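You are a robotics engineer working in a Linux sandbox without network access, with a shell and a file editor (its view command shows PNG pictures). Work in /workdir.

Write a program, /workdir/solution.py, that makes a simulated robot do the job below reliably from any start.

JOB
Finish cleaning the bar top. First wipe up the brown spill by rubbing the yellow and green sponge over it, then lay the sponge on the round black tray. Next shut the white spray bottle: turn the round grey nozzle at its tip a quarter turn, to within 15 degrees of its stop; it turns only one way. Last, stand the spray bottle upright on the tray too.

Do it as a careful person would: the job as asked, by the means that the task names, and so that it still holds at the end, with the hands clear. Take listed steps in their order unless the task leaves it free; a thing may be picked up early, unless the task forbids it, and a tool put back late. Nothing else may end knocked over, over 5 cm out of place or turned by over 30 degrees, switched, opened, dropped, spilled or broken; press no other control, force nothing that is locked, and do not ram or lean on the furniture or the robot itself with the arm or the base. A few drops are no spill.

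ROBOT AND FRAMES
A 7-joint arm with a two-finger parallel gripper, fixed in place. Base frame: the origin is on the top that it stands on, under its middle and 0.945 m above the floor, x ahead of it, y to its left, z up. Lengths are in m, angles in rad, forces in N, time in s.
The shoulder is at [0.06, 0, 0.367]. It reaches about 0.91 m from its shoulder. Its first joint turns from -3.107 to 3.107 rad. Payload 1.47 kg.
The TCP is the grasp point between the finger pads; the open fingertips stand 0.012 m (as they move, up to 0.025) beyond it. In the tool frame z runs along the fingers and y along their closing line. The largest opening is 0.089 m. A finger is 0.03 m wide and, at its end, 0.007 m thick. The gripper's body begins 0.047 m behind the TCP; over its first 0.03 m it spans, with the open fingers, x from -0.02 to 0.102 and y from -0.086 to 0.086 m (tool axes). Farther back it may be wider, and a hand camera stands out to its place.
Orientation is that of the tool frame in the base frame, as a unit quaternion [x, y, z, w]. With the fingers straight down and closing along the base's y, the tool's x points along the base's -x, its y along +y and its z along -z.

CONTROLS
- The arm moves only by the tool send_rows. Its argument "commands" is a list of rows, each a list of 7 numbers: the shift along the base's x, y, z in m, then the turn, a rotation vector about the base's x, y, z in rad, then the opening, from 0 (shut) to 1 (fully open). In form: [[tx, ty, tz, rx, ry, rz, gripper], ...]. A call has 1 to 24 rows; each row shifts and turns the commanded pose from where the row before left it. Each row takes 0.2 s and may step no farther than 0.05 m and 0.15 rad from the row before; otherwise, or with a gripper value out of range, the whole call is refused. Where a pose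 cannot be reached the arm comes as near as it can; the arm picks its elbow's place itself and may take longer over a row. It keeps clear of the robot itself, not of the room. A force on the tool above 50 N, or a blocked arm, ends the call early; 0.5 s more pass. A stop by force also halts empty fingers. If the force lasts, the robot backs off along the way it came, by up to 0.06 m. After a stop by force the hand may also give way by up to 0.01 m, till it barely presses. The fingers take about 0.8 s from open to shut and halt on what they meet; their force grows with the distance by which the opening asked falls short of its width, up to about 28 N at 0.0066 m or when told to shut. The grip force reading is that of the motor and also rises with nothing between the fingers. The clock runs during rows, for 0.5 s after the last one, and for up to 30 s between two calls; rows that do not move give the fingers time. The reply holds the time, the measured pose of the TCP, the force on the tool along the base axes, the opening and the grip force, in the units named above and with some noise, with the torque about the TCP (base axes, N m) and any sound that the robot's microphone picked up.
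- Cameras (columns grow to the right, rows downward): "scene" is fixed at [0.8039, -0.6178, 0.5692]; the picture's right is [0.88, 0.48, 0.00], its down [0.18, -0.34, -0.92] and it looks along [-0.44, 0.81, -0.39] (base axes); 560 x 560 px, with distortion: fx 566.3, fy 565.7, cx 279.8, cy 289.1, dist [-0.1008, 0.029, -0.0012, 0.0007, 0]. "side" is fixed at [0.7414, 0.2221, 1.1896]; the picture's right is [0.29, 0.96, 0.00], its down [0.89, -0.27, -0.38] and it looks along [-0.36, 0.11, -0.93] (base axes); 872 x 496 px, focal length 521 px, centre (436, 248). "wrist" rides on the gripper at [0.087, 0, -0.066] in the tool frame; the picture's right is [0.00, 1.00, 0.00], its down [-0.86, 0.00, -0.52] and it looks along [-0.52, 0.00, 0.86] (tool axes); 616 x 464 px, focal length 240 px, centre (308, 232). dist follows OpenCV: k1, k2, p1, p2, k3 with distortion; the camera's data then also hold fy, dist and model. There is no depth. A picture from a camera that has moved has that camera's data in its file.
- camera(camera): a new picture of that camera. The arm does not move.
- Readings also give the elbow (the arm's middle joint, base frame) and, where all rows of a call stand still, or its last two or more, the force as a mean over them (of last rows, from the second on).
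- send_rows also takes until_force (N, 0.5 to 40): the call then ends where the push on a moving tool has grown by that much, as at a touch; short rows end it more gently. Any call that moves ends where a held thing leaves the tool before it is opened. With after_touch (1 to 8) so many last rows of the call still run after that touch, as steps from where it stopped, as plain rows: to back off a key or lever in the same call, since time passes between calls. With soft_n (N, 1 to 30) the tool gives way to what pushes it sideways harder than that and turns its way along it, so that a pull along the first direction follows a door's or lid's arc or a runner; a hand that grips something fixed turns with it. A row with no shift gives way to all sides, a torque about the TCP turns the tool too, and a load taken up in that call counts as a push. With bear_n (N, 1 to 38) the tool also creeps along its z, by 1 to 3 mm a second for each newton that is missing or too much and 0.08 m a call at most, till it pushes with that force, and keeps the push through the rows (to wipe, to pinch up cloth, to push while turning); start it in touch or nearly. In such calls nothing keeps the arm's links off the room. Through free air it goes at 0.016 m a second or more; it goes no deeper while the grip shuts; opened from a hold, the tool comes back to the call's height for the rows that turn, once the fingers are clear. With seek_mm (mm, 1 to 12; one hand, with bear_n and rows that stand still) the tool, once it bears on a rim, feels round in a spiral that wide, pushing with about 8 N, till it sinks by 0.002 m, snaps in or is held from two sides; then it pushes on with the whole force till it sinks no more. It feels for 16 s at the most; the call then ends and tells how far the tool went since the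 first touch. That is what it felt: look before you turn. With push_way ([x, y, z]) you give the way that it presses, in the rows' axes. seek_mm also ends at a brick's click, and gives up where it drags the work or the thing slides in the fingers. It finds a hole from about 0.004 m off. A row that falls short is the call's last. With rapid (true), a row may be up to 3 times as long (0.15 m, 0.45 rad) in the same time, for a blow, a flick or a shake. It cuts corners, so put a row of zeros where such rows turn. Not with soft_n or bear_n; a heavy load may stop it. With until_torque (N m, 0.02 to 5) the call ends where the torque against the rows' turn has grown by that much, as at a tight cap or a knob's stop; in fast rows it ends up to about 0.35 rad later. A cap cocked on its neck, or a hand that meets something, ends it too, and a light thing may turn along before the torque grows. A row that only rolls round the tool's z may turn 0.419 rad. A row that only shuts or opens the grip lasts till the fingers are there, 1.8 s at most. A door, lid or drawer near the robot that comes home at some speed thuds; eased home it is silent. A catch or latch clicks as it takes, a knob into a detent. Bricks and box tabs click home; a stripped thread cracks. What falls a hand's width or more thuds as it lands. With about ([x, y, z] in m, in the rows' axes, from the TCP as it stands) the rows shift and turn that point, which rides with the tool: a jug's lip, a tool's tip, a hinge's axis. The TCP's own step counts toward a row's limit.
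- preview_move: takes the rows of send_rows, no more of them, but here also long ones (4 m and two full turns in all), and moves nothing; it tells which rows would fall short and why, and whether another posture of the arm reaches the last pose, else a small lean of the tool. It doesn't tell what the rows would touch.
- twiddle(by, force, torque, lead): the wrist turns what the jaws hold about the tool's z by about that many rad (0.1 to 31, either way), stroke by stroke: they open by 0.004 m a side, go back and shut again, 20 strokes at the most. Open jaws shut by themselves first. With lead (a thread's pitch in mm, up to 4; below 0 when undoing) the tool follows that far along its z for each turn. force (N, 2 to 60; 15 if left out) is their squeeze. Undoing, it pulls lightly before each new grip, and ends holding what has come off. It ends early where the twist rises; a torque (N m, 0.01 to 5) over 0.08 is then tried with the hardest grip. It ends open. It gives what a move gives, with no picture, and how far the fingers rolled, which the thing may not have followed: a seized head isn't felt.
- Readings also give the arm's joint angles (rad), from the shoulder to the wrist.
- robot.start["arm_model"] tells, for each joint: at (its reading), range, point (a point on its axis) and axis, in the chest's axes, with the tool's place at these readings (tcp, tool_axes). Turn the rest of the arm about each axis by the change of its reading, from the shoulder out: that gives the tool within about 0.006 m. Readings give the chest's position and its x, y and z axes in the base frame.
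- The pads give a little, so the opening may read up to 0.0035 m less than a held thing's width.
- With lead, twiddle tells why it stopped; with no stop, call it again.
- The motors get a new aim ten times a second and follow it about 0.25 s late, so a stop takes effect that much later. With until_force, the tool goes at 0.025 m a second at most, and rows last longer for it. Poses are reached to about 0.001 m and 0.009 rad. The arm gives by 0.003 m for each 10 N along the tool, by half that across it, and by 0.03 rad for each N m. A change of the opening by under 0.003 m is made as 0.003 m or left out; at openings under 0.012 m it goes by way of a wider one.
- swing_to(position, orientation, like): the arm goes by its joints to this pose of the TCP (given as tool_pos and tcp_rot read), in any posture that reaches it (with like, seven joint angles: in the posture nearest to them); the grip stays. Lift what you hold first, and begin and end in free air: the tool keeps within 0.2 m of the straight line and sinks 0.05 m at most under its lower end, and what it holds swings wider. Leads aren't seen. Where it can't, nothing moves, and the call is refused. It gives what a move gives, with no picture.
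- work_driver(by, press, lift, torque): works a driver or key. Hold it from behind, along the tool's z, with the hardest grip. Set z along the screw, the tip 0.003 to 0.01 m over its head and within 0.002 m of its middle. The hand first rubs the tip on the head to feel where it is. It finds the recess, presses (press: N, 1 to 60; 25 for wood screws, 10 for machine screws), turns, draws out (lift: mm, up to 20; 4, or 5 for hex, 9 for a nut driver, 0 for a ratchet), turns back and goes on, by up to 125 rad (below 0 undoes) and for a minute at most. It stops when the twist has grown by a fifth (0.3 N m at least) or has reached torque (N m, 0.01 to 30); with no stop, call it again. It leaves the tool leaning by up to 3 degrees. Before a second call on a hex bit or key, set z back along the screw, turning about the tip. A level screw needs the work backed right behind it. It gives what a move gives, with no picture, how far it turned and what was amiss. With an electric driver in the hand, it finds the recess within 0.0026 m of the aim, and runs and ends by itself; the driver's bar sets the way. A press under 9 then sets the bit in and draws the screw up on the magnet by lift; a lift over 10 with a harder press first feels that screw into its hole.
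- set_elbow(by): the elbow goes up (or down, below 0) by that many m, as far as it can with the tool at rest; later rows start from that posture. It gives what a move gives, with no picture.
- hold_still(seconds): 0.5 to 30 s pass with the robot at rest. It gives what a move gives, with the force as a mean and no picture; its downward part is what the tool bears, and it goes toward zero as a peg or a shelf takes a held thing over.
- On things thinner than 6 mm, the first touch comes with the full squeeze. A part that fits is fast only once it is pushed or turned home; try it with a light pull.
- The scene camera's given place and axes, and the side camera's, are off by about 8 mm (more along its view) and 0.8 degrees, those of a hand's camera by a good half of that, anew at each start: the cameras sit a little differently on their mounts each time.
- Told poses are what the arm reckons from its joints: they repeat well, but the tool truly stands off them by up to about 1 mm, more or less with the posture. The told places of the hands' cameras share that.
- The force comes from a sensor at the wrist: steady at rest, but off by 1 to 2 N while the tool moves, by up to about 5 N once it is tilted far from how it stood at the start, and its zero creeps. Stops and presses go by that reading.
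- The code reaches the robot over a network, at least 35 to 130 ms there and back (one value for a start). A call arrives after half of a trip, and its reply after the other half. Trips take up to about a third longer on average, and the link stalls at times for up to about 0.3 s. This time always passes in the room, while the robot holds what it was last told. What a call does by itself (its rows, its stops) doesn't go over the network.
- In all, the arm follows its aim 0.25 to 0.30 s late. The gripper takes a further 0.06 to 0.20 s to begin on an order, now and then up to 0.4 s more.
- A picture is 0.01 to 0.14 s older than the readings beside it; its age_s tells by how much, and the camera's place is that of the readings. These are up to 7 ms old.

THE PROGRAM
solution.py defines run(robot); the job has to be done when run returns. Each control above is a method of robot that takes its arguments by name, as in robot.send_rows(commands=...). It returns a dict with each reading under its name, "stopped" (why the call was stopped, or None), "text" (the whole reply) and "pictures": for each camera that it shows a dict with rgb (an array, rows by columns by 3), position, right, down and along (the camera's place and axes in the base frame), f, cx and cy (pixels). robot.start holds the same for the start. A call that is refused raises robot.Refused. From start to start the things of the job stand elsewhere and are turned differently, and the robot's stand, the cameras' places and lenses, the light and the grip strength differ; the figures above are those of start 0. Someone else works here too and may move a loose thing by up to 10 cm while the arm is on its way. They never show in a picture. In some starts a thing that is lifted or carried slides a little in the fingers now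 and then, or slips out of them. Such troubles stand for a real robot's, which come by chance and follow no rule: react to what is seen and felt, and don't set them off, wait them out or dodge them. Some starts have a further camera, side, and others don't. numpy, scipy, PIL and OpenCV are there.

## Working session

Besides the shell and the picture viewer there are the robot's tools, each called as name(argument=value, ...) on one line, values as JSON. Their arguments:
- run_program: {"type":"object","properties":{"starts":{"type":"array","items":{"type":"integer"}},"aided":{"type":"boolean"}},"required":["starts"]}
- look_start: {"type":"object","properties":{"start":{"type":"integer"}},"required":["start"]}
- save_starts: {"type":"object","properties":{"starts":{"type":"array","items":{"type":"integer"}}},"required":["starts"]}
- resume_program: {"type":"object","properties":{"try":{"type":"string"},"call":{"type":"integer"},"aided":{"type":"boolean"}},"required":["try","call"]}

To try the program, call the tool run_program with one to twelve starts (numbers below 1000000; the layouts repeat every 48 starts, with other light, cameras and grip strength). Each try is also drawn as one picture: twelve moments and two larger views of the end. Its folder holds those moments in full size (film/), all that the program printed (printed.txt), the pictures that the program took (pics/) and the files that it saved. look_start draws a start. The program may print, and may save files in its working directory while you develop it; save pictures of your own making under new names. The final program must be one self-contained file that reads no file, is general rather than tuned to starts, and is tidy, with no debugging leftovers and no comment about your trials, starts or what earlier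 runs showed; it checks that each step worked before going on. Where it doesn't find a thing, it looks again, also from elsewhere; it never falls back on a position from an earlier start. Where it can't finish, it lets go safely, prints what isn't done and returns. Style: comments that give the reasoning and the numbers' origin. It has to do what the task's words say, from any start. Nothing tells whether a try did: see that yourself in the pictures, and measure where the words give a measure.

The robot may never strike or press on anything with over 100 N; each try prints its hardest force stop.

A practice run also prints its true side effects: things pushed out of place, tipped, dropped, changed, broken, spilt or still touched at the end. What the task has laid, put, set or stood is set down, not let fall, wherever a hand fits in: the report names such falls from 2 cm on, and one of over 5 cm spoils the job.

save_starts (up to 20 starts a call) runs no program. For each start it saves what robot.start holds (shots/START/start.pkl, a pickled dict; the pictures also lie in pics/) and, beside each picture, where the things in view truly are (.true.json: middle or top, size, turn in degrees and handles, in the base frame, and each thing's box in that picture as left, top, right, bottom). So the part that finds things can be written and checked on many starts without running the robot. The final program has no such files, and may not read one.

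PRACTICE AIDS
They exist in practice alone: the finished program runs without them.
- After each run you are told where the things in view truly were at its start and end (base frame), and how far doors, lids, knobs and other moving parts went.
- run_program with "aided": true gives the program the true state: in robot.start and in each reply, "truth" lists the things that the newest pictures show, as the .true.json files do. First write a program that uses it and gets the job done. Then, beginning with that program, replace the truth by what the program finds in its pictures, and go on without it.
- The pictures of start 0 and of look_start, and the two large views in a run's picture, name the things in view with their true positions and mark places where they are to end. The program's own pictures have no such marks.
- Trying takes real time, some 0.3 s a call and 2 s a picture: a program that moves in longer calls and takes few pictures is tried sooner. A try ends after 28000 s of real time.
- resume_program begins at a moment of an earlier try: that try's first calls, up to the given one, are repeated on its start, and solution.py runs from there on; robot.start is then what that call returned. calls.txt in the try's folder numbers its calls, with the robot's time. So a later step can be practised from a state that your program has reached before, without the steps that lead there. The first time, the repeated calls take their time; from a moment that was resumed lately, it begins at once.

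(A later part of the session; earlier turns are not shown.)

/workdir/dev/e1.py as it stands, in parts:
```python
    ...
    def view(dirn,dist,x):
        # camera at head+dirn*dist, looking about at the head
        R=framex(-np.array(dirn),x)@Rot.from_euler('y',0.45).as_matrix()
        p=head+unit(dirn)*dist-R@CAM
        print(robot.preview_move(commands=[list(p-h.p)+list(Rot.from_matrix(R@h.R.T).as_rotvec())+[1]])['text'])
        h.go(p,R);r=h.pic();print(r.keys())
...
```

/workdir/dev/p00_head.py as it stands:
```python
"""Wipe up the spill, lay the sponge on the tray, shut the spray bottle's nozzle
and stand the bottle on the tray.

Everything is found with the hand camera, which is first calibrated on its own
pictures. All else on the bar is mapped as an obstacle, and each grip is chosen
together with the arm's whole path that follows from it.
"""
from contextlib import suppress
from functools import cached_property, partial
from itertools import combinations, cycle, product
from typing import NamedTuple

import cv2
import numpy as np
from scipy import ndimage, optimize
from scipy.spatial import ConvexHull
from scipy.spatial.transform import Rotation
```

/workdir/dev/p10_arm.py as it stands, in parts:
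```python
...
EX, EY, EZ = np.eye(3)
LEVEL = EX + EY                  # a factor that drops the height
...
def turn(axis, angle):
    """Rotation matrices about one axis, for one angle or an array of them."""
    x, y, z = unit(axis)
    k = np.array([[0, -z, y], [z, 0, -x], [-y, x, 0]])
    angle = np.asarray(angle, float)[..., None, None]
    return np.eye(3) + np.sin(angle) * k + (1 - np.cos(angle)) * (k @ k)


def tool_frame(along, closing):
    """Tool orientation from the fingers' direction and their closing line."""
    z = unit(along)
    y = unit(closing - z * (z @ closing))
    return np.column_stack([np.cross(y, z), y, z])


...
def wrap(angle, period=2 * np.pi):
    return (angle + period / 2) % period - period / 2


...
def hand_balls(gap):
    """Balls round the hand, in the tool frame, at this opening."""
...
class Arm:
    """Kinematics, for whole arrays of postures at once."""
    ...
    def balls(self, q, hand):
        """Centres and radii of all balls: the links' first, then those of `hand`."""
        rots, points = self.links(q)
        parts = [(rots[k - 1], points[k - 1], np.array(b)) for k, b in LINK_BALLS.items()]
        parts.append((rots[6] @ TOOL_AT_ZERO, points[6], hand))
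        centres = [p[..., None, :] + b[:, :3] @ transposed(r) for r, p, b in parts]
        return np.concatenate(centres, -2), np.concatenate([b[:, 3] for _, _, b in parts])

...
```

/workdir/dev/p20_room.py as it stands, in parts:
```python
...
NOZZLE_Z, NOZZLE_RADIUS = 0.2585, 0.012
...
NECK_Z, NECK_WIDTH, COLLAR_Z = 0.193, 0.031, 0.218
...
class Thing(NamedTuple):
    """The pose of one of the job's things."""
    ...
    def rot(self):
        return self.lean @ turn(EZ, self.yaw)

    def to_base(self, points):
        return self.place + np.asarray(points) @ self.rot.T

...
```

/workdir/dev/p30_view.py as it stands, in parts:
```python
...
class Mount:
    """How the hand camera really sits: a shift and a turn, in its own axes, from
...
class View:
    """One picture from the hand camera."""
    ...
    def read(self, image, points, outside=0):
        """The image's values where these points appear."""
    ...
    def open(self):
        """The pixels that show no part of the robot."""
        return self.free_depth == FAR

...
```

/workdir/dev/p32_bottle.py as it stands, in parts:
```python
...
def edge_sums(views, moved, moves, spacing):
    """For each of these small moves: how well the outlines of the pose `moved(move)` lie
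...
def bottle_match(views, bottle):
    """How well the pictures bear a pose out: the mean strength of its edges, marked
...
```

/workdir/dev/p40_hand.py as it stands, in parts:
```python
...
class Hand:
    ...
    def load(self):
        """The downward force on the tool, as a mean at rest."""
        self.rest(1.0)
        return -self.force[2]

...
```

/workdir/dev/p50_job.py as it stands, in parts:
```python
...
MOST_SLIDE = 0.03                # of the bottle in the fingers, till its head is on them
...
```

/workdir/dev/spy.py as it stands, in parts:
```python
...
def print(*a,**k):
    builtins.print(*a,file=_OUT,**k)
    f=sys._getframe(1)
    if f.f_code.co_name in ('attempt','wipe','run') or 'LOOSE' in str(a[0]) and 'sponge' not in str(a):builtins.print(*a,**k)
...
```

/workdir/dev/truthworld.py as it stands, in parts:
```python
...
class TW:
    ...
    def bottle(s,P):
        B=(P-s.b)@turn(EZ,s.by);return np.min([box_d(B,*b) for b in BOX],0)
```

```bash
cd /workdir/dev; cat > inhand.py <<'E'
exec(open('/workdir/dev/pv.py').read())
exec(open('/workdir/dev/p40_hand.py').read())
DATA=pickle.load(open('/workdir/dev/inhand.pkl','rb'))
def mk(o):
    e=o['e'];A=Arm(o['start']);M=Mount();M.error=o['err'];M.bar_colour=o['bar']
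    return View(dict(e['pic'],rgb=cv2.imdecode(e['png'],1)),M,e['tool'],e['gap'],A.balls(np.array(e['q']),hand_balls(e['gap'])))
def truth(o):
    T=o['T']
    if 'spray bottle' not in T or 'spray bottle nozzle' not in T:return None
    b=T['spray bottle'];v=np.array(T['spray bottle nozzle']['centre'])-b['centre'];y=np.radians(b['yaw'])
    def R(x):return Rotation.from_rotvec(x).as_matrix()@turn(EZ,y)
    x=optimize.least_squares(lambda x:np.r_[R(x)@[-.0495,0,.124]-v,.2*wrap(np.arctan2(R(x)[1,0],R(x)[0,0])-y)],np.zeros(3)).x
    return Thing(np.array(T['spray bottle nozzle']['centre'])-R(x)@[-.0495,0,NOZZLE_Z],0.,lean=R(x))
def nominal(v,yaw):
    """planned pose: the neck between the pads, upright, side rounded to the 15 degree steps"""
    p,R=v.tool;along=R[:,2];side=np.arctan2(-along[1],-along[0])
    s=np.radians(15)*np.round(wrap(side-yaw)/np.radians(15))
    return Thing(p+0.011*along-NECK_Z*EZ,side-s)
E
cat > ih1.py <<'E'
exec(open('/workdir/dev/inhand.py').read())
ims=[]
for o in DATA:
    t=truth(o)
    if t is None:continue
    v=mk(o);n=nominal(v,np.arctan2(t.rot[1,0],t.rot[0,0]))
    up=t.rot[:,2];lev=tool_frame(v.tool[1][:,2]*LEVEL,v.tool[1][:,1])
    neck=t.to_base([0,0,NECK_Z])-n.to_base([0,0,NECK_Z])
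    print(o['run'],o['k'],o['e']['who'][:5],'gap %.4f'%v.gap,'tilt',o['T']['spray bottle'].get('tilt'),np.round(np.degrees(up@lev)[1:],1),'neck(up,close,along)',np.round(1000*neck@lev,0),'side %.0f dip %.0f'%(np.degrees(wrap(np.arctan2(-lev[1,2],-lev[0,2])-n.yaw)),-np.degrees(np.arcsin(v.tool[1][2,2]))),'match %.2f %.2f'%(bottle_match([v],t),bottle_match([v],n)))
E
OMP_NUM_THREADS=1 python ih1.py | awk 'NR%2==0 || /475775|239/'
```

```text
021_start1011 35 slide gap 0.0336 tilt 3 [ 2.7 -0. ] neck(up,close,along) [-22.   2.  -1.] side 90 dip 0 match 0.40 0.07
021_start1011 37 slide gap 0.0336 tilt 3 [2.7 0. ] neck(up,close,along) [-22.   2.  -2.] side 90 dip -0 match 0.47 0.08
021_start1017 37 slide gap 0.0308 tilt 0 [-0.2  0.2] neck(up,close,along) [1. 3. 2.] side 75 dip 6 match 0.20 0.36
022_start1002 40 slide gap 0.0318 tilt 1 [ 0.  -0.4] neck(up,close,along) [ 2. -2. -1.] side -75 dip 20 match 0.22 0.35
022_start1002 53 slide gap 0.0311 tilt 0 [ 0.2 -0.5] neck(up,close,along) [ 2. -2. -2.] side -90 dip 12 match 0.40 0.27
022_start1002 55 slide gap 0.0311 tilt 1 [ 0.2 -0.7] neck(up,close,along) [ 2. -2. -2.] side -90 dip 12 match 0.41 0.25
022_start1002 57 slide gap 0.0311 tilt 0 [ 0.  -0.5] neck(up,close,along) [ 3. -1. -2.] side -90 dip 12 match 0.46 0.34
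022_start1002 59 leave gap 0.0388 tilt 0 [ 0.2 -0.2] neck(up,close,along) [ 2. -1.  0.] side -90 dip 12 match 0.47 0.53
022_start1003 44 slide gap 0.0320 tilt 0 [-0.4  0.4] neck(up,close,along) [ 2.  3. -0.] side 90 dip 20 match 0.26 0.37
022_start1003 46 slide gap 0.0320 tilt 0 [-0.  -0.3] neck(up,close,along) [ 2.  2. -1.] side 90 dip 20 match 0.45 0.38
022_start1003 48 slide gap 0.0320 tilt 0 [ 0.2 -0.2] neck(up,close,along) [ 2.  2. -1.] side 90 dip 20 match 0.36 0.39
022_start1003 50 leave gap 0.0388 tilt 0 [-0.3  0.1] neck(up,close,along) [ 1.  2. -0.] side 90 dip 20 match 0.33 0.47
022_start1004 44 slide gap 0.0307 tilt 0 [0.2 0.4] neck(up,close,along) [ 2.  3. 14.] side 90 dip 0 match 0.35 0.08
022_start1004 46 slide gap 0.0307 tilt 0 [-0.1 -0.2] neck(up,close,along) [ 2.  3. 14.] side 90 dip -0 match 0.29 0.06
022_start1004 48 slide gap 0.0307 tilt 1 [ 0.2 -0.2] neck(up,close,along) [ 2.  3. 14.] side 90 dip -0 match 0.24 0.08
022_start1004 50 leave gap 0.0391 tilt 0 [-0.2  0.3] neck(up,close,along) [ 2.  1. 14.] side 90 dip -0 match 0.30 0.05
022_start1011 31 slide gap 0.0324 tilt 0 [-0.   0.4] neck(up,close,along) [-18.   2.   0.] side 90 dip 0 match 0.51 0.07
022_start1011 33 slide gap 0.0324 tilt 0 [-0.   0.4] neck(up,close,along) [-19.   2.   1.] side 90 dip 0 match 0.47 0.07
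022_start1013 34 leave gap 0.0413 tilt 4 [13.7  3.7] neck(up,close,along) [-25.  -3.  -4.] side 75 dip 2 match 0.36 0.05
022_start1013 47 slide gap 0.0312 tilt 1 [-0.7 -0.5] neck(up,close,along) [ 2.  3. -0.] side 90 dip 6 match 0.21 0.39
022_start1013 49 slide gap 0.0312 tilt 1 [-0.2 -1.3] neck(up,close,along) [ 2.  2. -1.] side 90 dip 6 match 0.19 0.44
022_start1013 51 slide gap 0.0312 tilt 1 [-0.5 -0.4] neck(up,close,along) [ 1.  2. -0.] side 90 dip 6 match 0.25 0.51
022_start1017 42 leave gap 0.0400 tilt 2 [8.7 1.7] neck(up,close,along) [-22.  -0.  -2.] side 75 dip 1 match 0.34 0.06
022_start1017 55 slide gap 0.0308 tilt 4 [-0.2  3.9] neck(up,close,along) [ 1.  3. -0.] side 75 dip 6 match 0.20 0.50
022_start1017 57 slide gap 0.0308 tilt 4 [-0.3  4. ] neck(up,close,along) [ 1.  3. -0.] side 75 dip 6 match 0.21 0.44
022_start1017 59 leave gap 0.0392 tilt 0 [ 0.  -0.3] neck(up,close,along) [  0.   6. -18.] side 75 dip 6 match 0.22 0.05
025_start1002 33 slide gap 0.0311 tilt 1 [0.2 1.3] neck(up,close,along) [3. 2. 1.] side 90 dip 12 match 0.26 0.40
025_start1002 35 leave gap 0.0392 tilt 1 [0.1 0.6] neck(up,close,along) [-18.   2.  -3.] side 90 dip 3 match 0.32 0.09
025_start1002 48 slide gap 0.0311 tilt 0 [-0.   0.4] neck(up,close,along) [3. 2. 0.] side 90 dip 6 match 0.22 0.37
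025_start1003 32 slide gap 0.0312 tilt 0 [-0.   0.3] neck(up,close,along) [ 2.  2. -1.] side 90 dip 6 match 0.37 0.30
025_start1003 34 slide gap 0.0312 tilt 0 [ 0.2 -0. ] neck(up,close,along) [ 3.  2. -1.] side 90 dip 6 match 0.34 0.27
025_start1003 36 leave gap 0.0392 tilt 0 [-1.5  0.3] neck(up,close,along) [-19.   0.  17.] side 90 dip 0 match 0.27 0.05
025_start1003 49 leave gap 0.0392 tilt 0 [-0.3 -0.4] neck(up,close,along) [ 1.  3. -2.] side 90 dip 6 match 0.33 0.35
025_start1011 35 slide gap 0.0329 tilt 1 [-1.3 -0.2] neck(up,close,along) [-17.   3.  -1.] side 90 dip -0 match 0.42 0.08
025_start1011 37 slide gap 0.0329 tilt 1 [-1.1  0.1] neck(up,close,along) [-17.   3.  -1.] side 90 dip -0 match 0.39 0.07
025_start238 32 slide gap 0.0308 tilt 1 [ 0.3 -0.9] neck(up,close,along) [2. 3. 0.] side 75 dip -0 match 0.23 0.29
025_start238 34 slide gap 0.0304 tilt 0 [-0.   0.2] neck(up,close,along) [-0.  3. -0.] side 75 dip -0 match 0.22 0.33
025_start238 36 leave gap 0.0392 tilt 0 [-0.5  0.2] neck(up,close,along) [0. 2. 7.] side 75 dip 0 match 0.34 0.38
025_start239 40 slide gap 0.0315 tilt 6 [-0.   5.3] neck(up,close,along) [ 2. -2. -0.] side -75 dip 20 match 0.39 0.27
025_start239 41 slide gap 0.0315 tilt 6 [0.1 5.6] neck(up,close,along) [ 2. -2. -0.] side -75 dip 20 match 0.48 0.24
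025_start239 42 slide gap 0.0315 tilt 6 [-0.1  5.7] neck(up,close,along) [ 2. -2. -1.] side -75 dip 20 match 0.49 0.25
025_start239 43 slide gap 0.0315 tilt 5 [0.  5.4] neck(up,close,along) [ 2. -2.  0.] side -75 dip 20 match 0.47 0.33
025_start239 44 leave gap 0.0388 tilt 0 [ 0.4 -0. ] neck(up,close,along) [  0.  -3. -20.] side -75 dip 20 match 0.23 0.00
028_start1011 30 slide gap 0.0313 tilt 0 [-0.3 -0.4] neck(up,close,along) [ 1.  3. -0.] side 90 dip -0 match 0.32 0.31
028_start1011 32 slide gap 0.0313 tilt 0 [-0.5  0.3] neck(up,close,along) [ 2.  3. -0.] side 90 dip -0 match 0.27 0.33
028_start1011 34 leave gap 0.0391 tilt 0 [-0. -0.] neck(up,close,along) [ 1.  2. -0.] side 90 dip -0 match 0.25 0.35
028_start1013 35 slide gap 0.0312 tilt 1 [-1.1 -0.8] neck(up,close,along) [ 1.  2. -0.] side 75 dip 6 match 0.34 0.42
028_start1013 37 slide gap 0.0312 tilt 1 [-0.8 -1.1] neck(up,close,along) [ 2.  2. -0.] side 75 dip 6 match 0.22 0.47
028_start211 42 slide gap 0.0344 tilt 2 [ 1.7 -1.1] neck(up,close,along) [5. 2. 1.] side 45 dip 20 match 0.54 0.22
028_start211 44 slide gap 0.0340 tilt 2 [ 1.8 -0.8] neck(up,close,along) [5. 2. 1.] side 45 dip 20 match 0.44 0.20
028_start211 46 slide gap 0.0340 tilt 2 [ 2.2 -1.2] neck(up,close,along) [5. 2. 2.] side 45 dip 20 match 0.33 0.16
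028_start229 32 slide gap 0.0307 tilt 3 [-0.2  2.9] neck(up,close,along) [ 1.  1. -1.] side 105 dip 6 match 0.35 0.52
028_start229 34 slide gap 0.0307 tilt 3 [-0.1  3.4] neck(up,close,along) [ 1.  2. -1.] side 105 dip 6 match 0.23 0.54
028_start229 36 leave gap 0.0391 tilt 1 [-0.5 -0.1] neck(up,close,along) [ 1.  5. -5.] side 75 dip 6 match 0.33 0.17
028_start232 33 slide gap 0.0320 tilt 0 [ 0.4 -0.5] neck(up,close,along) [ 2. -2. -0.] side -90 dip 20 match 0.28 0.37
028_start232 35 slide gap 0.0320 tilt 0 [-0.1 -0.5] neck(up,close,along) [ 2. -2. -0.] side -90 dip 20 match 0.18 0.31
028_start232 37 leave gap 0.0386 tilt 0 [0. 0.] neck(up,close,along) [ 2. -2.  3.] side -90 dip 20 match 0.31 0.13
028_start239 32 slide gap 0.0318 tilt 0 [0.1 0.1] neck(up,close,along) [ 2. -1. -0.] side -60 dip 20 match 0.56 0.39
028_start239 33 slide gap 0.0318 tilt 0 [-0.  -0.4] neck(up,close,along) [ 2. -2. -1.] side -60 dip 20 match 0.54 0.38
028_start239 34 slide gap 0.0318 tilt 1 [ 0.2 -0.5] neck(up,close,along) [ 2. -2. -1.] side -60 dip 20 match 0.47 0.37
028_start239 35 slide gap 0.0318 tilt 0 [-0.1 -0.3] neck(up,close,along) [ 2. -2. -0.] side -60 dip 20 match 0.50 0.41
028_start239 36 leave gap 0.0388 tilt 0 [0.1 0.1] neck(up,close,along) [ 3. -1.  1.] side -60 dip 20 match 0.49 0.30
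032_start16 33 leave gap 0.0389 tilt 0 [ 0.2 -0.4] neck(up,close,along) [2. 3. 1.] side 75 dip 6 match 0.36 0.37
032_start16 42 slide gap 0.0313 tilt 0 [ 0.3 -0.1] neck(up,close,along) [ 2. -2. -1.] side -105 dip 12 match 0.38 0.45
032_start16 44 slide gap 0.0313 tilt 0 [-0.  -0.3] neck(up,close,along) [ 2. -2. -1.] side -105 dip 12 match 0.38 0.45
032_start211 50 leave gap 0.0392 tilt 0 [-0.4 -0.1] neck(up,close,along) [ 4. -0.  0.] side 45 dip 0 match 0.46 0.27
032_start211 59 slide gap 0.0312 tilt 1 [ 1. -1.] neck(up,close,along) [ 2. -2. -1.] side -90 dip -0 match 0.30 0.41
032_start211 61 slide gap 0.0312 tilt 1 [ 0.9 -0.5] neck(up,close,along) [ 2. -2. -0.] side -90 dip -0 match 0.28 0.42
032_start211 63 leave gap 0.0392 tilt 0 [ 0.3 -0.1] neck(up,close,along) [ 2. -4.  2.] side -90 dip -0 match 0.29 0.16
032_start239 32 leave gap 0.0392 tilt 0 [-0.3 -0. ] neck(up,close,along) [ 6. -1. -0.] side -30 dip -0 match 0.38 0.22
032_start239 40 slide gap 0.0308 tilt 3 [0.5 3.1] neck(up,close,along) [ 1. -2. -1.] side -90 dip 6 match 0.36 0.43
032_start239 41 slide gap 0.0308 tilt 3 [0.1 2.7] neck(up,close,along) [ 1. -2. -1.] side -90 dip 6 match 0.41 0.37
032_start239 42 slide gap 0.0308 tilt 3 [0.2 2.9] neck(up,close,along) [ 1. -2. -1.] side -90 dip 6 match 0.36 0.40
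032_start239 43 slide gap 0.0308 tilt 3 [0.4 3. ] neck(up,close,along) [ 1. -2. -1.] side -90 dip 6 match 0.31 0.41
032_start239 44 slide gap 0.0308 tilt 3 [0.5 3. ] neck(up,close,along) [ 0. -2. -1.] side -90 dip 6 match 0.33 0.42
032_start239 45 leave gap 0.0392 tilt 0 [0.1 0. ] neck(up,close,along) [  0.  -3. -12.] side -90 dip 6 match 0.27 0.11
032_start452656 30 leave gap 0.0384 tilt 0 [ 0.2 -0. ] neck(up,close,along) [2. 2. 2.] side 60 dip 6 match 0.52 0.56
032_start452656 39 slide gap 0.0312 tilt 0 [-0.1  0.2] neck(up,close,along) [ 2. -2.  1.] side -90 dip 0 match 0.46 0.55
032_start452656 41 slide gap 0.0312 tilt 0 [0.2 0.5] neck(up,close,along) [ 2. -3.  0.] side -90 dip 0 match 0.38 0.48
032_start452656 43 leave gap 0.0392 tilt 0 [-0.3  0.1] neck(up,close,along) [ 2. -2. -2.] side -90 dip 0 match 0.33 0.33
034_start475775 32 leave gap 0.0383 tilt 0 [-0.1 -0.2] neck(up,close,along) [4. 0. 1.] side 0 dip -0 match 0.60 0.52
034_start475775 40 slide gap 0.0307 tilt 1 [0.1 0.9] neck(up,close,along) [ 1. -2. -1.] side -105 dip 6 match 0.26 0.43
034_start475775 41 slide gap 0.0307 tilt 1 [0.2 1. ] neck(up,close,along) [ 1. -3. -1.] side -105 dip 6 match 0.28 0.41
034_start475775 42 slide gap 0.0307 tilt 1 [0.2 0.3] neck(up,close,along) [ 1. -2. -0.] side -105 dip 6 match 0.29 0.45
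034_start475775 43 slide gap 0.0307 tilt 1 [0.4 0.7] neck(up,close,along) [ 0. -3. -1.] side -105 dip 6 match 0.29 0.50
034_start475775 44 slide gap 0.0307 tilt 1 [0.1 1.1] neck(up,close,along) [ 1. -3. -1.] side -105 dip 6 match 0.30 0.53
034_start475775 45 leave gap 0.0391 tilt 0 [-0.1 -0.1] neck(up,close,along) [ 1. -4. -3.] side -105 dip 6 match 0.39 0.33
033_start475775 176 slide gap 0.0339 tilt 8 [-5.1  5.7] neck(up,close,along) [-16.  -0.  -1.] side -75 dip 20 match 0.18 0.09
033_start475775 187 slide gap 0.0339 tilt 9 [-5.4  6.2] neck(up,close,along) [-16.  -1.  -6.] side -75 dip 20 match 0.32 0.10
```

```bash
cd /workdir/dev; cat > ihfit.py <<'E'
def fit_hanging(view, bottle, N=4000, rounds=4, top=60, keep=2):
    """The pose of a bottle that was gripped in this pose, and may since have slid down
    and swung askew between the pads; or None."""
    random = np.random.default_rng(0)
    pivot, axes = bottle.to_base(NECK_Z * EZ), tool_frame(bottle.rot[:, 2], view.tool[1][:, 1])
    def posed(by):
        spin = Rotation.from_rotvec(axes @ by[3:] / 0.06).as_matrix()
        return bottle._replace(place=pivot + spin @ (bottle.place - pivot + axes @ by[:3]), lean=spin @ bottle.lean)
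    def refine(mean, moves):
        total = edge_sums([view], lambda by: posed(mean + by), moves, SP)
        best = moves[np.argsort(-total)[:top]]
        return mean + best.mean(0), random.multivariate_normal(np.zeros(6), 1.5*np.cov(best.T), N)
    fits = []
    for slide in np.linspace(0, MOST_SLIDE, NS):
        mean, moves = np.array([0, 0, -slide, 0, 0, 0]), random.normal(size=(N, 6)) * SPREAD
        for _ in range(rounds):
            mean, moves = refine(mean, moves)
        fits.append(posed(mean))
    return max(fits, key=lambda b: bottle_match([view], b))
SP=.1;NS=5;SPREAD=np.array([.003,.001,.003,.005,.005,.004])
E
cat > ih2.py <<'E'
exec(open('/workdir/dev/inhand.py').read());exec(open('/workdir/dev/ihfit.py').read())
for a in sys.argv[2:]:exec(a)
E=[]
for i,o in enumerate(DATA):
    t=truth(o)
    if t is None or i%int(sys.argv[1]) and not(o['run'].startswith('033') or o['T']['spray bottle']['tilt']>4):continue
    if o['e']['who'].startswith('leave'):continue
    v=mk(o);n=nominal(v,np.arctan2(t.rot[1,0],t.rot[0,0]));t0=time.time();f=fit_hanging(v,n,**globals().get('KW',{}));dt=time.time()-t0
    lev=tool_frame(v.tool[1][:,2]*LEVEL,v.tool[1][:,1]);d=Rotation.from_matrix(f.rot@t.rot.T).as_rotvec()@lev
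    E.append(np.r_[np.degrees(d),1000*(f.to_base(NECK_Z*EZ)-t.to_base(NECK_Z*EZ))@lev,bottle_match([v],f),dt])
    if 'Q' not in globals():print(o['run'],o['k'],'tilt',o['T']['spray bottle'].get('tilt'),'err rot(yaw,pitch,roll)',np.round(E[-1][:3],1),'neck',np.round(E[-1][3:6]),'match %.2f %.1fs'%tuple(E[-1][6:]),flush=True)
E=np.array(E);print(len(E),'rms',np.sqrt((E**2).mean(0)).round(2),'max',abs(E).max(0).round(1),'min match',E[:,6].min().round(2),'bad',(np.hypot(E[:,1],E[:,2])>3).sum())
E
OMP_NUM_THREADS=1 timeout 550 python ih2.py 3
```

```text
Traceback (most recent call last):
  File "/workdir/dev/ih2.py", line 8, in <module>
    v=mk(o);n=nominal(v,np.arctan2(t.rot[1,0],t.rot[0,0]));t0=time.time();f=fit_hanging(v,n,**globals().get('KW',{}));dt=time.time()-t0
                                                                            ~~~~~~~~~~~^^^^^^^^^^^^^^^^^^^^^^^^^^^^^^
  File "<string>", line 14, in fit_hanging
NameError: name 'MOST_SLIDE' is not defined
```

```bash
cd /workdir/dev; sed -i "s#^exec(open('/workdir/dev/p40_hand.py').read())#exec(open('/workdir/dev/p40_hand.py').read()+open('/workdir/dev/p50_job.py').read())#" inhand.py; OMP_NUM_THREADS=1 timeout 550 python ih2.py 3
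```

```text
021_start1011 34 tilt 3 err rot(yaw,pitch,roll) [-0.8  0.3 -0.1] neck [ 1. -3. -1.] match 0.72 0.4s
021_start1011 37 tilt 3 err rot(yaw,pitch,roll) [0.3 0.7 0.1] neck [ 1. -3. -1.] match 0.71 0.5s
021_start1017 38 tilt 1 err rot(yaw,pitch,roll) [ 0.  -1.   0.1] neck [-1. -3. -2.] match 0.63 0.5s
022_start1002 53 tilt 0 err rot(yaw,pitch,roll) [ 0.3 -1.  -0.5] neck [-0.  1. -1.] match 0.63 0.5s
022_start1002 56 tilt 0 err rot(yaw,pitch,roll) [ 0.3 -0.5 -0.1] neck [-1.  2. -1.] match 0.68 0.5s
022_start1003 45 tilt 0 err rot(yaw,pitch,roll) [ 0.3 -0.2  0.7] neck [ 1. -2. -1.] match 0.66 0.5s
022_start1003 48 tilt 0 err rot(yaw,pitch,roll) [-0.1 -0.7  0.5] neck [ 1. -2. -1.] match 0.65 0.5s
022_start1004 46 tilt 0 err rot(yaw,pitch,roll) [ 1.8 -2.1  0.8] neck [ 0. -3. -4.] match 0.65 0.5s
022_start1004 49 tilt 0 err rot(yaw,pitch,roll) [ 1.8 -2.8  0.3] neck [-1. -3. -5.] match 0.66 0.5s
022_start1011 31 tilt 0 err rot(yaw,pitch,roll) [-0.1 -0.4 -0.6] neck [ 1. -2. -2.] match 0.72 0.4s
022_start1013 47 tilt 1 err rot(yaw,pitch,roll) [-0.  -0.2 -0.4] neck [ 1. -3. -1.] match 0.62 0.5s
022_start1013 50 tilt 1 err rot(yaw,pitch,roll) [ 0.4 -0.1 -0.5] neck [ 0. -2. -1.] match 0.64 0.5s
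022_start1017 56 tilt 4 err rot(yaw,pitch,roll) [-0.1 -0.8 -0.2] neck [ 0. -3. -2.] match 0.64 0.5s
025_start1002 34 tilt 1 err rot(yaw,pitch,roll) [ 0.1 -0.3  0.2] neck [-0. -3. -2.] match 0.73 0.5s
025_start1002 48 tilt 0 err rot(yaw,pitch,roll) [ 0.3 -0.5  0.4] neck [-1. -2. -3.] match 0.70 0.5s
025_start1003 33 tilt 0 err rot(yaw,pitch,roll) [ 0.2 -1.7  0.4] neck [ 0. -2. -3.] match 0.69 0.5s
025_start1011 34 tilt 1 err rot(yaw,pitch,roll) [-0.2 -0.5 -0.5] neck [ 1. -2. -1.] match 0.68 0.4s
025_start1011 37 tilt 1 err rot(yaw,pitch,roll) [-0.2  0.2 -0.2] neck [ 1. -3. -1.] match 0.71 0.4s
025_start238 33 tilt 0 err rot(yaw,pitch,roll) [ 1.2 -1.9  0.5] neck [ 1. -3. -4.] match 0.68 0.5s
025_start239 40 tilt 6 err rot(yaw,pitch,roll) [ 0.1 -1.1  0.4] neck [ 0.  2. -2.] match 0.71 0.5s
025_start239 41 tilt 6 err rot(yaw,pitch,roll) [ 0.2 -0.7  0.2] neck [ 0.  2. -2.] match 0.71 0.5s
025_start239 42 tilt 6 err rot(yaw,pitch,roll) [ 0.2 -0.5  0.5] neck [ 0.  1. -2.] match 0.71 0.4s
025_start239 43 tilt 5 err rot(yaw,pitch,roll) [ 0.1 -0.2  0.4] neck [ 0.  2. -2.] match 0.73 0.5s
028_start1011 30 tilt 0 err rot(yaw,pitch,roll) [ 0.8 -1.6  0.6] neck [ 1. -2. -3.] match 0.63 0.5s
028_start1011 33 tilt 0 err rot(yaw,pitch,roll) [-0.4 -1.  -0.1] neck [ 0. -3. -2.] match 0.62 0.5s
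028_start1013 35 tilt 1 err rot(yaw,pitch,roll) [-0.3 -0.5 -0.2] neck [ 1. -2. -2.] match 0.66 0.5s
028_start211 44 tilt 2 err rot(yaw,pitch,roll) [-0.3  0.2  0. ] neck [-0. -2. -3.] match 0.61 0.4s
028_start229 34 tilt 3 err rot(yaw,pitch,roll) [-0.2 -1.3  0.3] neck [-1. -3. -3.] match 0.69 0.5s
028_start232 32 tilt 1 err rot(yaw,pitch,roll) [-0.2  0.1 -1.3] neck [ 0.  2. -0.] match 0.52 0.4s
028_start232 35 tilt 0 err rot(yaw,pitch,roll) [ 0.2 -0.4 -0.2] neck [ 0.  2. -1.] match 0.59 0.4s
028_start239 32 tilt 0 err rot(yaw,pitch,roll) [-0.1 -1.   0.2] neck [ 1.  1. -3.] match 0.64 0.4s
028_start239 35 tilt 0 err rot(yaw,pitch,roll) [0.8 0.2 1.2] neck [-0.  2. -2.] match 0.70 0.4s
032_start16 41 tilt 0 err rot(yaw,pitch,roll) [ 0.3 -1.4  0.4] neck [-1.  2. -1.] match 0.70 0.6s
032_start16 44 tilt 0 err rot(yaw,pitch,roll) [ 0.3 -1.8 -0.1] neck [-0.  2. -1.] match 0.68 0.5s
032_start211 58 tilt 1 err rot(yaw,pitch,roll) [-0.7 -1.6  0.1] neck [ 1.  3. -2.] match 0.65 0.5s
032_start211 61 tilt 1 err rot(yaw,pitch,roll) [-0.9 -1.   0.1] neck [ 0.  2. -2.] match 0.61 0.5s
032_start239 42 tilt 3 err rot(yaw,pitch,roll) [-0.6 -1.9 -0.2] neck [ 0.  1. -3.] match 0.65 0.6s
032_start452656 39 tilt 0 err rot(yaw,pitch,roll) [-1.5 -1.4  0. ] neck [ 0.  2. -3.] match 0.75 0.5s
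032_start452656 42 tilt 0 err rot(yaw,pitch,roll) [-0.1 -2.3 -0.1] neck [ 0.  2. -3.] match 0.68 0.4s
034_start475775 40 tilt 1 err rot(yaw,pitch,roll) [-0.3 -1.2 -0.3] neck [-0.  3. -1.] match 0.67 0.5s
034_start475775 43 tilt 1 err rot(yaw,pitch,roll) [ 0.  -0.9  0.1] neck [ 0.  2. -1.] match 0.69 0.5s
033_start475775 176 tilt 8 err rot(yaw,pitch,roll) [6.8 0.3 1.2] neck [-2.  2. -1.] match 0.61 0.4s
033_start475775 187 tilt 9 err rot(yaw,pitch,roll) [ 7.1 -0.2  0.5] neck [-1.  3.  2.] match 0.72 0.4s
43 rms [1.62 1.12 0.47 0.75 2.35 2.19 0.67 0.47] max [7.1 2.8 1.3 2.4 3.4 4.9 0.7 0.6] min match 0.52 bad 0
```

```bash
cd /workdir; ls; ls dev; md5sum solution.py dev/clean_29.py dev/clean_33.py; wc -l dev/p*.py; cat dev/build.sh
```

```text
__pycache__
dev
pics
runs
shots
solution.py
start0
E.npy
R0.npy
R1.npy
aided.sh
b.png
brief.py
build.sh
c.png
c1.py
c10.py
c11.py
c12.py
c13.py
c14.py
c15.py
c16.py
c17.py
c18.py
c19.py
c2.py
c20.py
c21.py
c22.py
c23.py
c24.py
c25.py
c26.py
c27.py
c28.py
c29.py
c3.py
c30.py
c31.py
c32.py
c33.py
c34.py
c35.py
c36.py
c37.py
c38.py
c39.py
c4.py
c40.py
c41.py
c42.py
c43.py
c44.py
c45.py
c46.py
c47.py
c48.py
c49.py
c5.py
c50.py
c51.py
c6.py
c60.py
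c61.py
c62.py
c63.py
c7.py
c70.py
c71.py
c72.py
c73.py
c74.py
c75.py
c76.py
c77.py
c78.py
c79.py
c8.py
c80.py
c81.py
c82.py
c9.py
carve.npz
carve.py
clean_29.py
clean_33.py
common.py
e1.py
e2.py
e3.py
e4.py
explib.py
expplan.py
fake.py
fault.py
ih1.py
ih2.py
ihfit.py
inhand.pkl
inhand.py
inhand_add.py
inhand_data.py
kin0.py
log.pkl
mc.py
mc1.txt
mc2.py
mc2.txt
mc3.txt
mcA.txt
mcB.txt
mkfault.py
o.png
o0.txt
o1.txt
off.pkl
ortho.py
p00_head.py
p10_arm.py
p10_bak27.py
p20_bak29.py
p20_bak33.py
p20_room.py
p30_view.py
p31_find.py
p32_bak33.py
p32_bottle.py
p33_map.py
p40_bak21.py
p40_bak27.py
p40_bak33.py
p40_hand.py
p50_bak21.py
p50_bak24.py
p50_bak29.py
p50_bak33.py
p50_job.py
p50_old.py
peek.py
probe.py
pv.py
rect.py
rel.png
rim.py
scene0.png
scene1.png
scene2.png
scene3.png
selfc.py
sheet.py
showc.py
side0.png
side1.png
spillcheck.py
spills.png
spy.py
spy.txt
stub.py
swings.pkl
t1.py
t2.py
t3.py
t4.py
t5.py
t6.py
t7.py
t8.py
truthworld.py
v.png
fa828e351b86645340254d84f6425256  solution.py
fa828e351b86645340254d84f6425256  dev/clean_29.py
73a45a54cbcc37deb49b31b3ff6b8f8e  dev/clean_33.py
    18 dev/p00_head.py
   202 dev/p10_arm.py
   180 dev/p10_bak27.py
   232 dev/p20_bak29.py
   232 dev/p20_bak33.py
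   237 dev/p20_room.py
   273 dev/p30_view.py
   136 dev/p31_find.py
   178 dev/p32_bak33.py
   185 dev/p32_bottle.py
   108 dev/p33_map.py
   132 dev/p40_bak21.py
   154 dev/p40_bak27.py
   151 dev/p40_bak33.py
   151 dev/p40_hand.py
   729 dev/p50_bak21.py
   790 dev/p50_bak24.py
   793 dev/p50_bak29.py
   840 dev/p50_bak33.py
   840 dev/p50_job.py
   564 dev/p50_old.py
     6 dev/peek.py
    25 dev/probe.py
    26 dev/pv.py
  7182 total
cd /workdir/dev
python - "$@" <<'P'
import sys
parts=[open(f).read().strip('\n') for f in 'p00_head.py p10_arm.py p20_room.py p30_view.py p31_find.py p32_bottle.py p33_map.py p40_hand.py p50_job.py'.split()+sys.argv[1:]]
open('../solution.py','w').write('\n\n\n'.join(parts)+'\n')
P
python -m py_compile ../solution.py; wc -l ../solution.py
```

```bash
cd /workdir/dev; cat p50*.py | head -0; ls p50*; cat ihfit.py; cat ih2.py
```

```text
p50_bak21.py
p50_bak24.py
p50_bak29.py
p50_bak33.py
p50_job.py
p50_old.py
def fit_hanging(view, bottle, N=4000, rounds=4, top=60, keep=2):
    """The pose of a bottle that was gripped in this pose, and may since have slid down
    and swung askew between the pads; or None."""
    random = np.random.default_rng(0)
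    pivot, axes = bottle.to_base(NECK_Z * EZ), tool_frame(bottle.rot[:, 2], view.tool[1][:, 1])
    def posed(by):
        spin = Rotation.from_rotvec(axes @ by[3:] / 0.06).as_matrix()
        return bottle._replace(place=pivot + spin @ (bottle.place - pivot + axes @ by[:3]), lean=spin @ bottle.lean)
    def refine(mean, moves):
        total = edge_sums([view], lambda by: posed(mean + by), moves, SP)
        best = moves[np.argsort(-total)[:top]]
        return mean + best.mean(0), random.multivariate_normal(np.zeros(6), 1.5*np.cov(best.T), N)
    fits = []
    for slide in np.linspace(0, MOST_SLIDE, NS):
        mean, moves = np.array([0, 0, -slide, 0, 0, 0]), random.normal(size=(N, 6)) * SPREAD
        for _ in range(rounds):
            mean, moves = refine(mean, moves)
        fits.append(posed(mean))
    return max(fits, key=lambda b: bottle_match([view], b))
SP=.1;NS=5;SPREAD=np.array([.003,.001,.003,.005,.005,.004])
exec(open('/workdir/dev/inhand.py').read());exec(open('/workdir/dev/ihfit.py').read())
for a in sys.argv[2:]:exec(a)
E=[]
for i,o in enumerate(DATA):
    t=truth(o)
    if t is None or i%int(sys.argv[1]) and not(o['run'].startswith('033') or o['T']['spray bottle']['tilt']>4):continue
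    if o['e']['who'].startswith('leave'):continue
    v=mk(o);n=nominal(v,np.arctan2(t.rot[1,0],t.rot[0,0]));t0=time.time();f=fit_hanging(v,n,**globals().get('KW',{}));dt=time.time()-t0
    lev=tool_frame(v.tool[1][:,2]*LEVEL,v.tool[1][:,1]);d=Rotation.from_matrix(f.rot@t.rot.T).as_rotvec()@lev
    E.append(np.r_[np.degrees(d),1000*(f.to_base(NECK_Z*EZ)-t.to_base(NECK_Z*EZ))@lev,bottle_match([v],f),dt])
    if 'Q' not in globals():print(o['run'],o['k'],'tilt',o['T']['spray bottle'].get('tilt'),'err rot(yaw,pitch,roll)',np.round(E[-1][:3],1),'neck',np.round(E[-1][3:6]),'match %.2f %.1fs'%tuple(E[-1][6:]),flush=True)
E=np.array(E);print(len(E),'rms',np.sqrt((E**2).mean(0)).round(2),'max',abs(E).max(0).round(1),'min match',E[:,6].min().round(2),'bad',(np.hypot(E[:,1],E[:,2])>3).sum())
```

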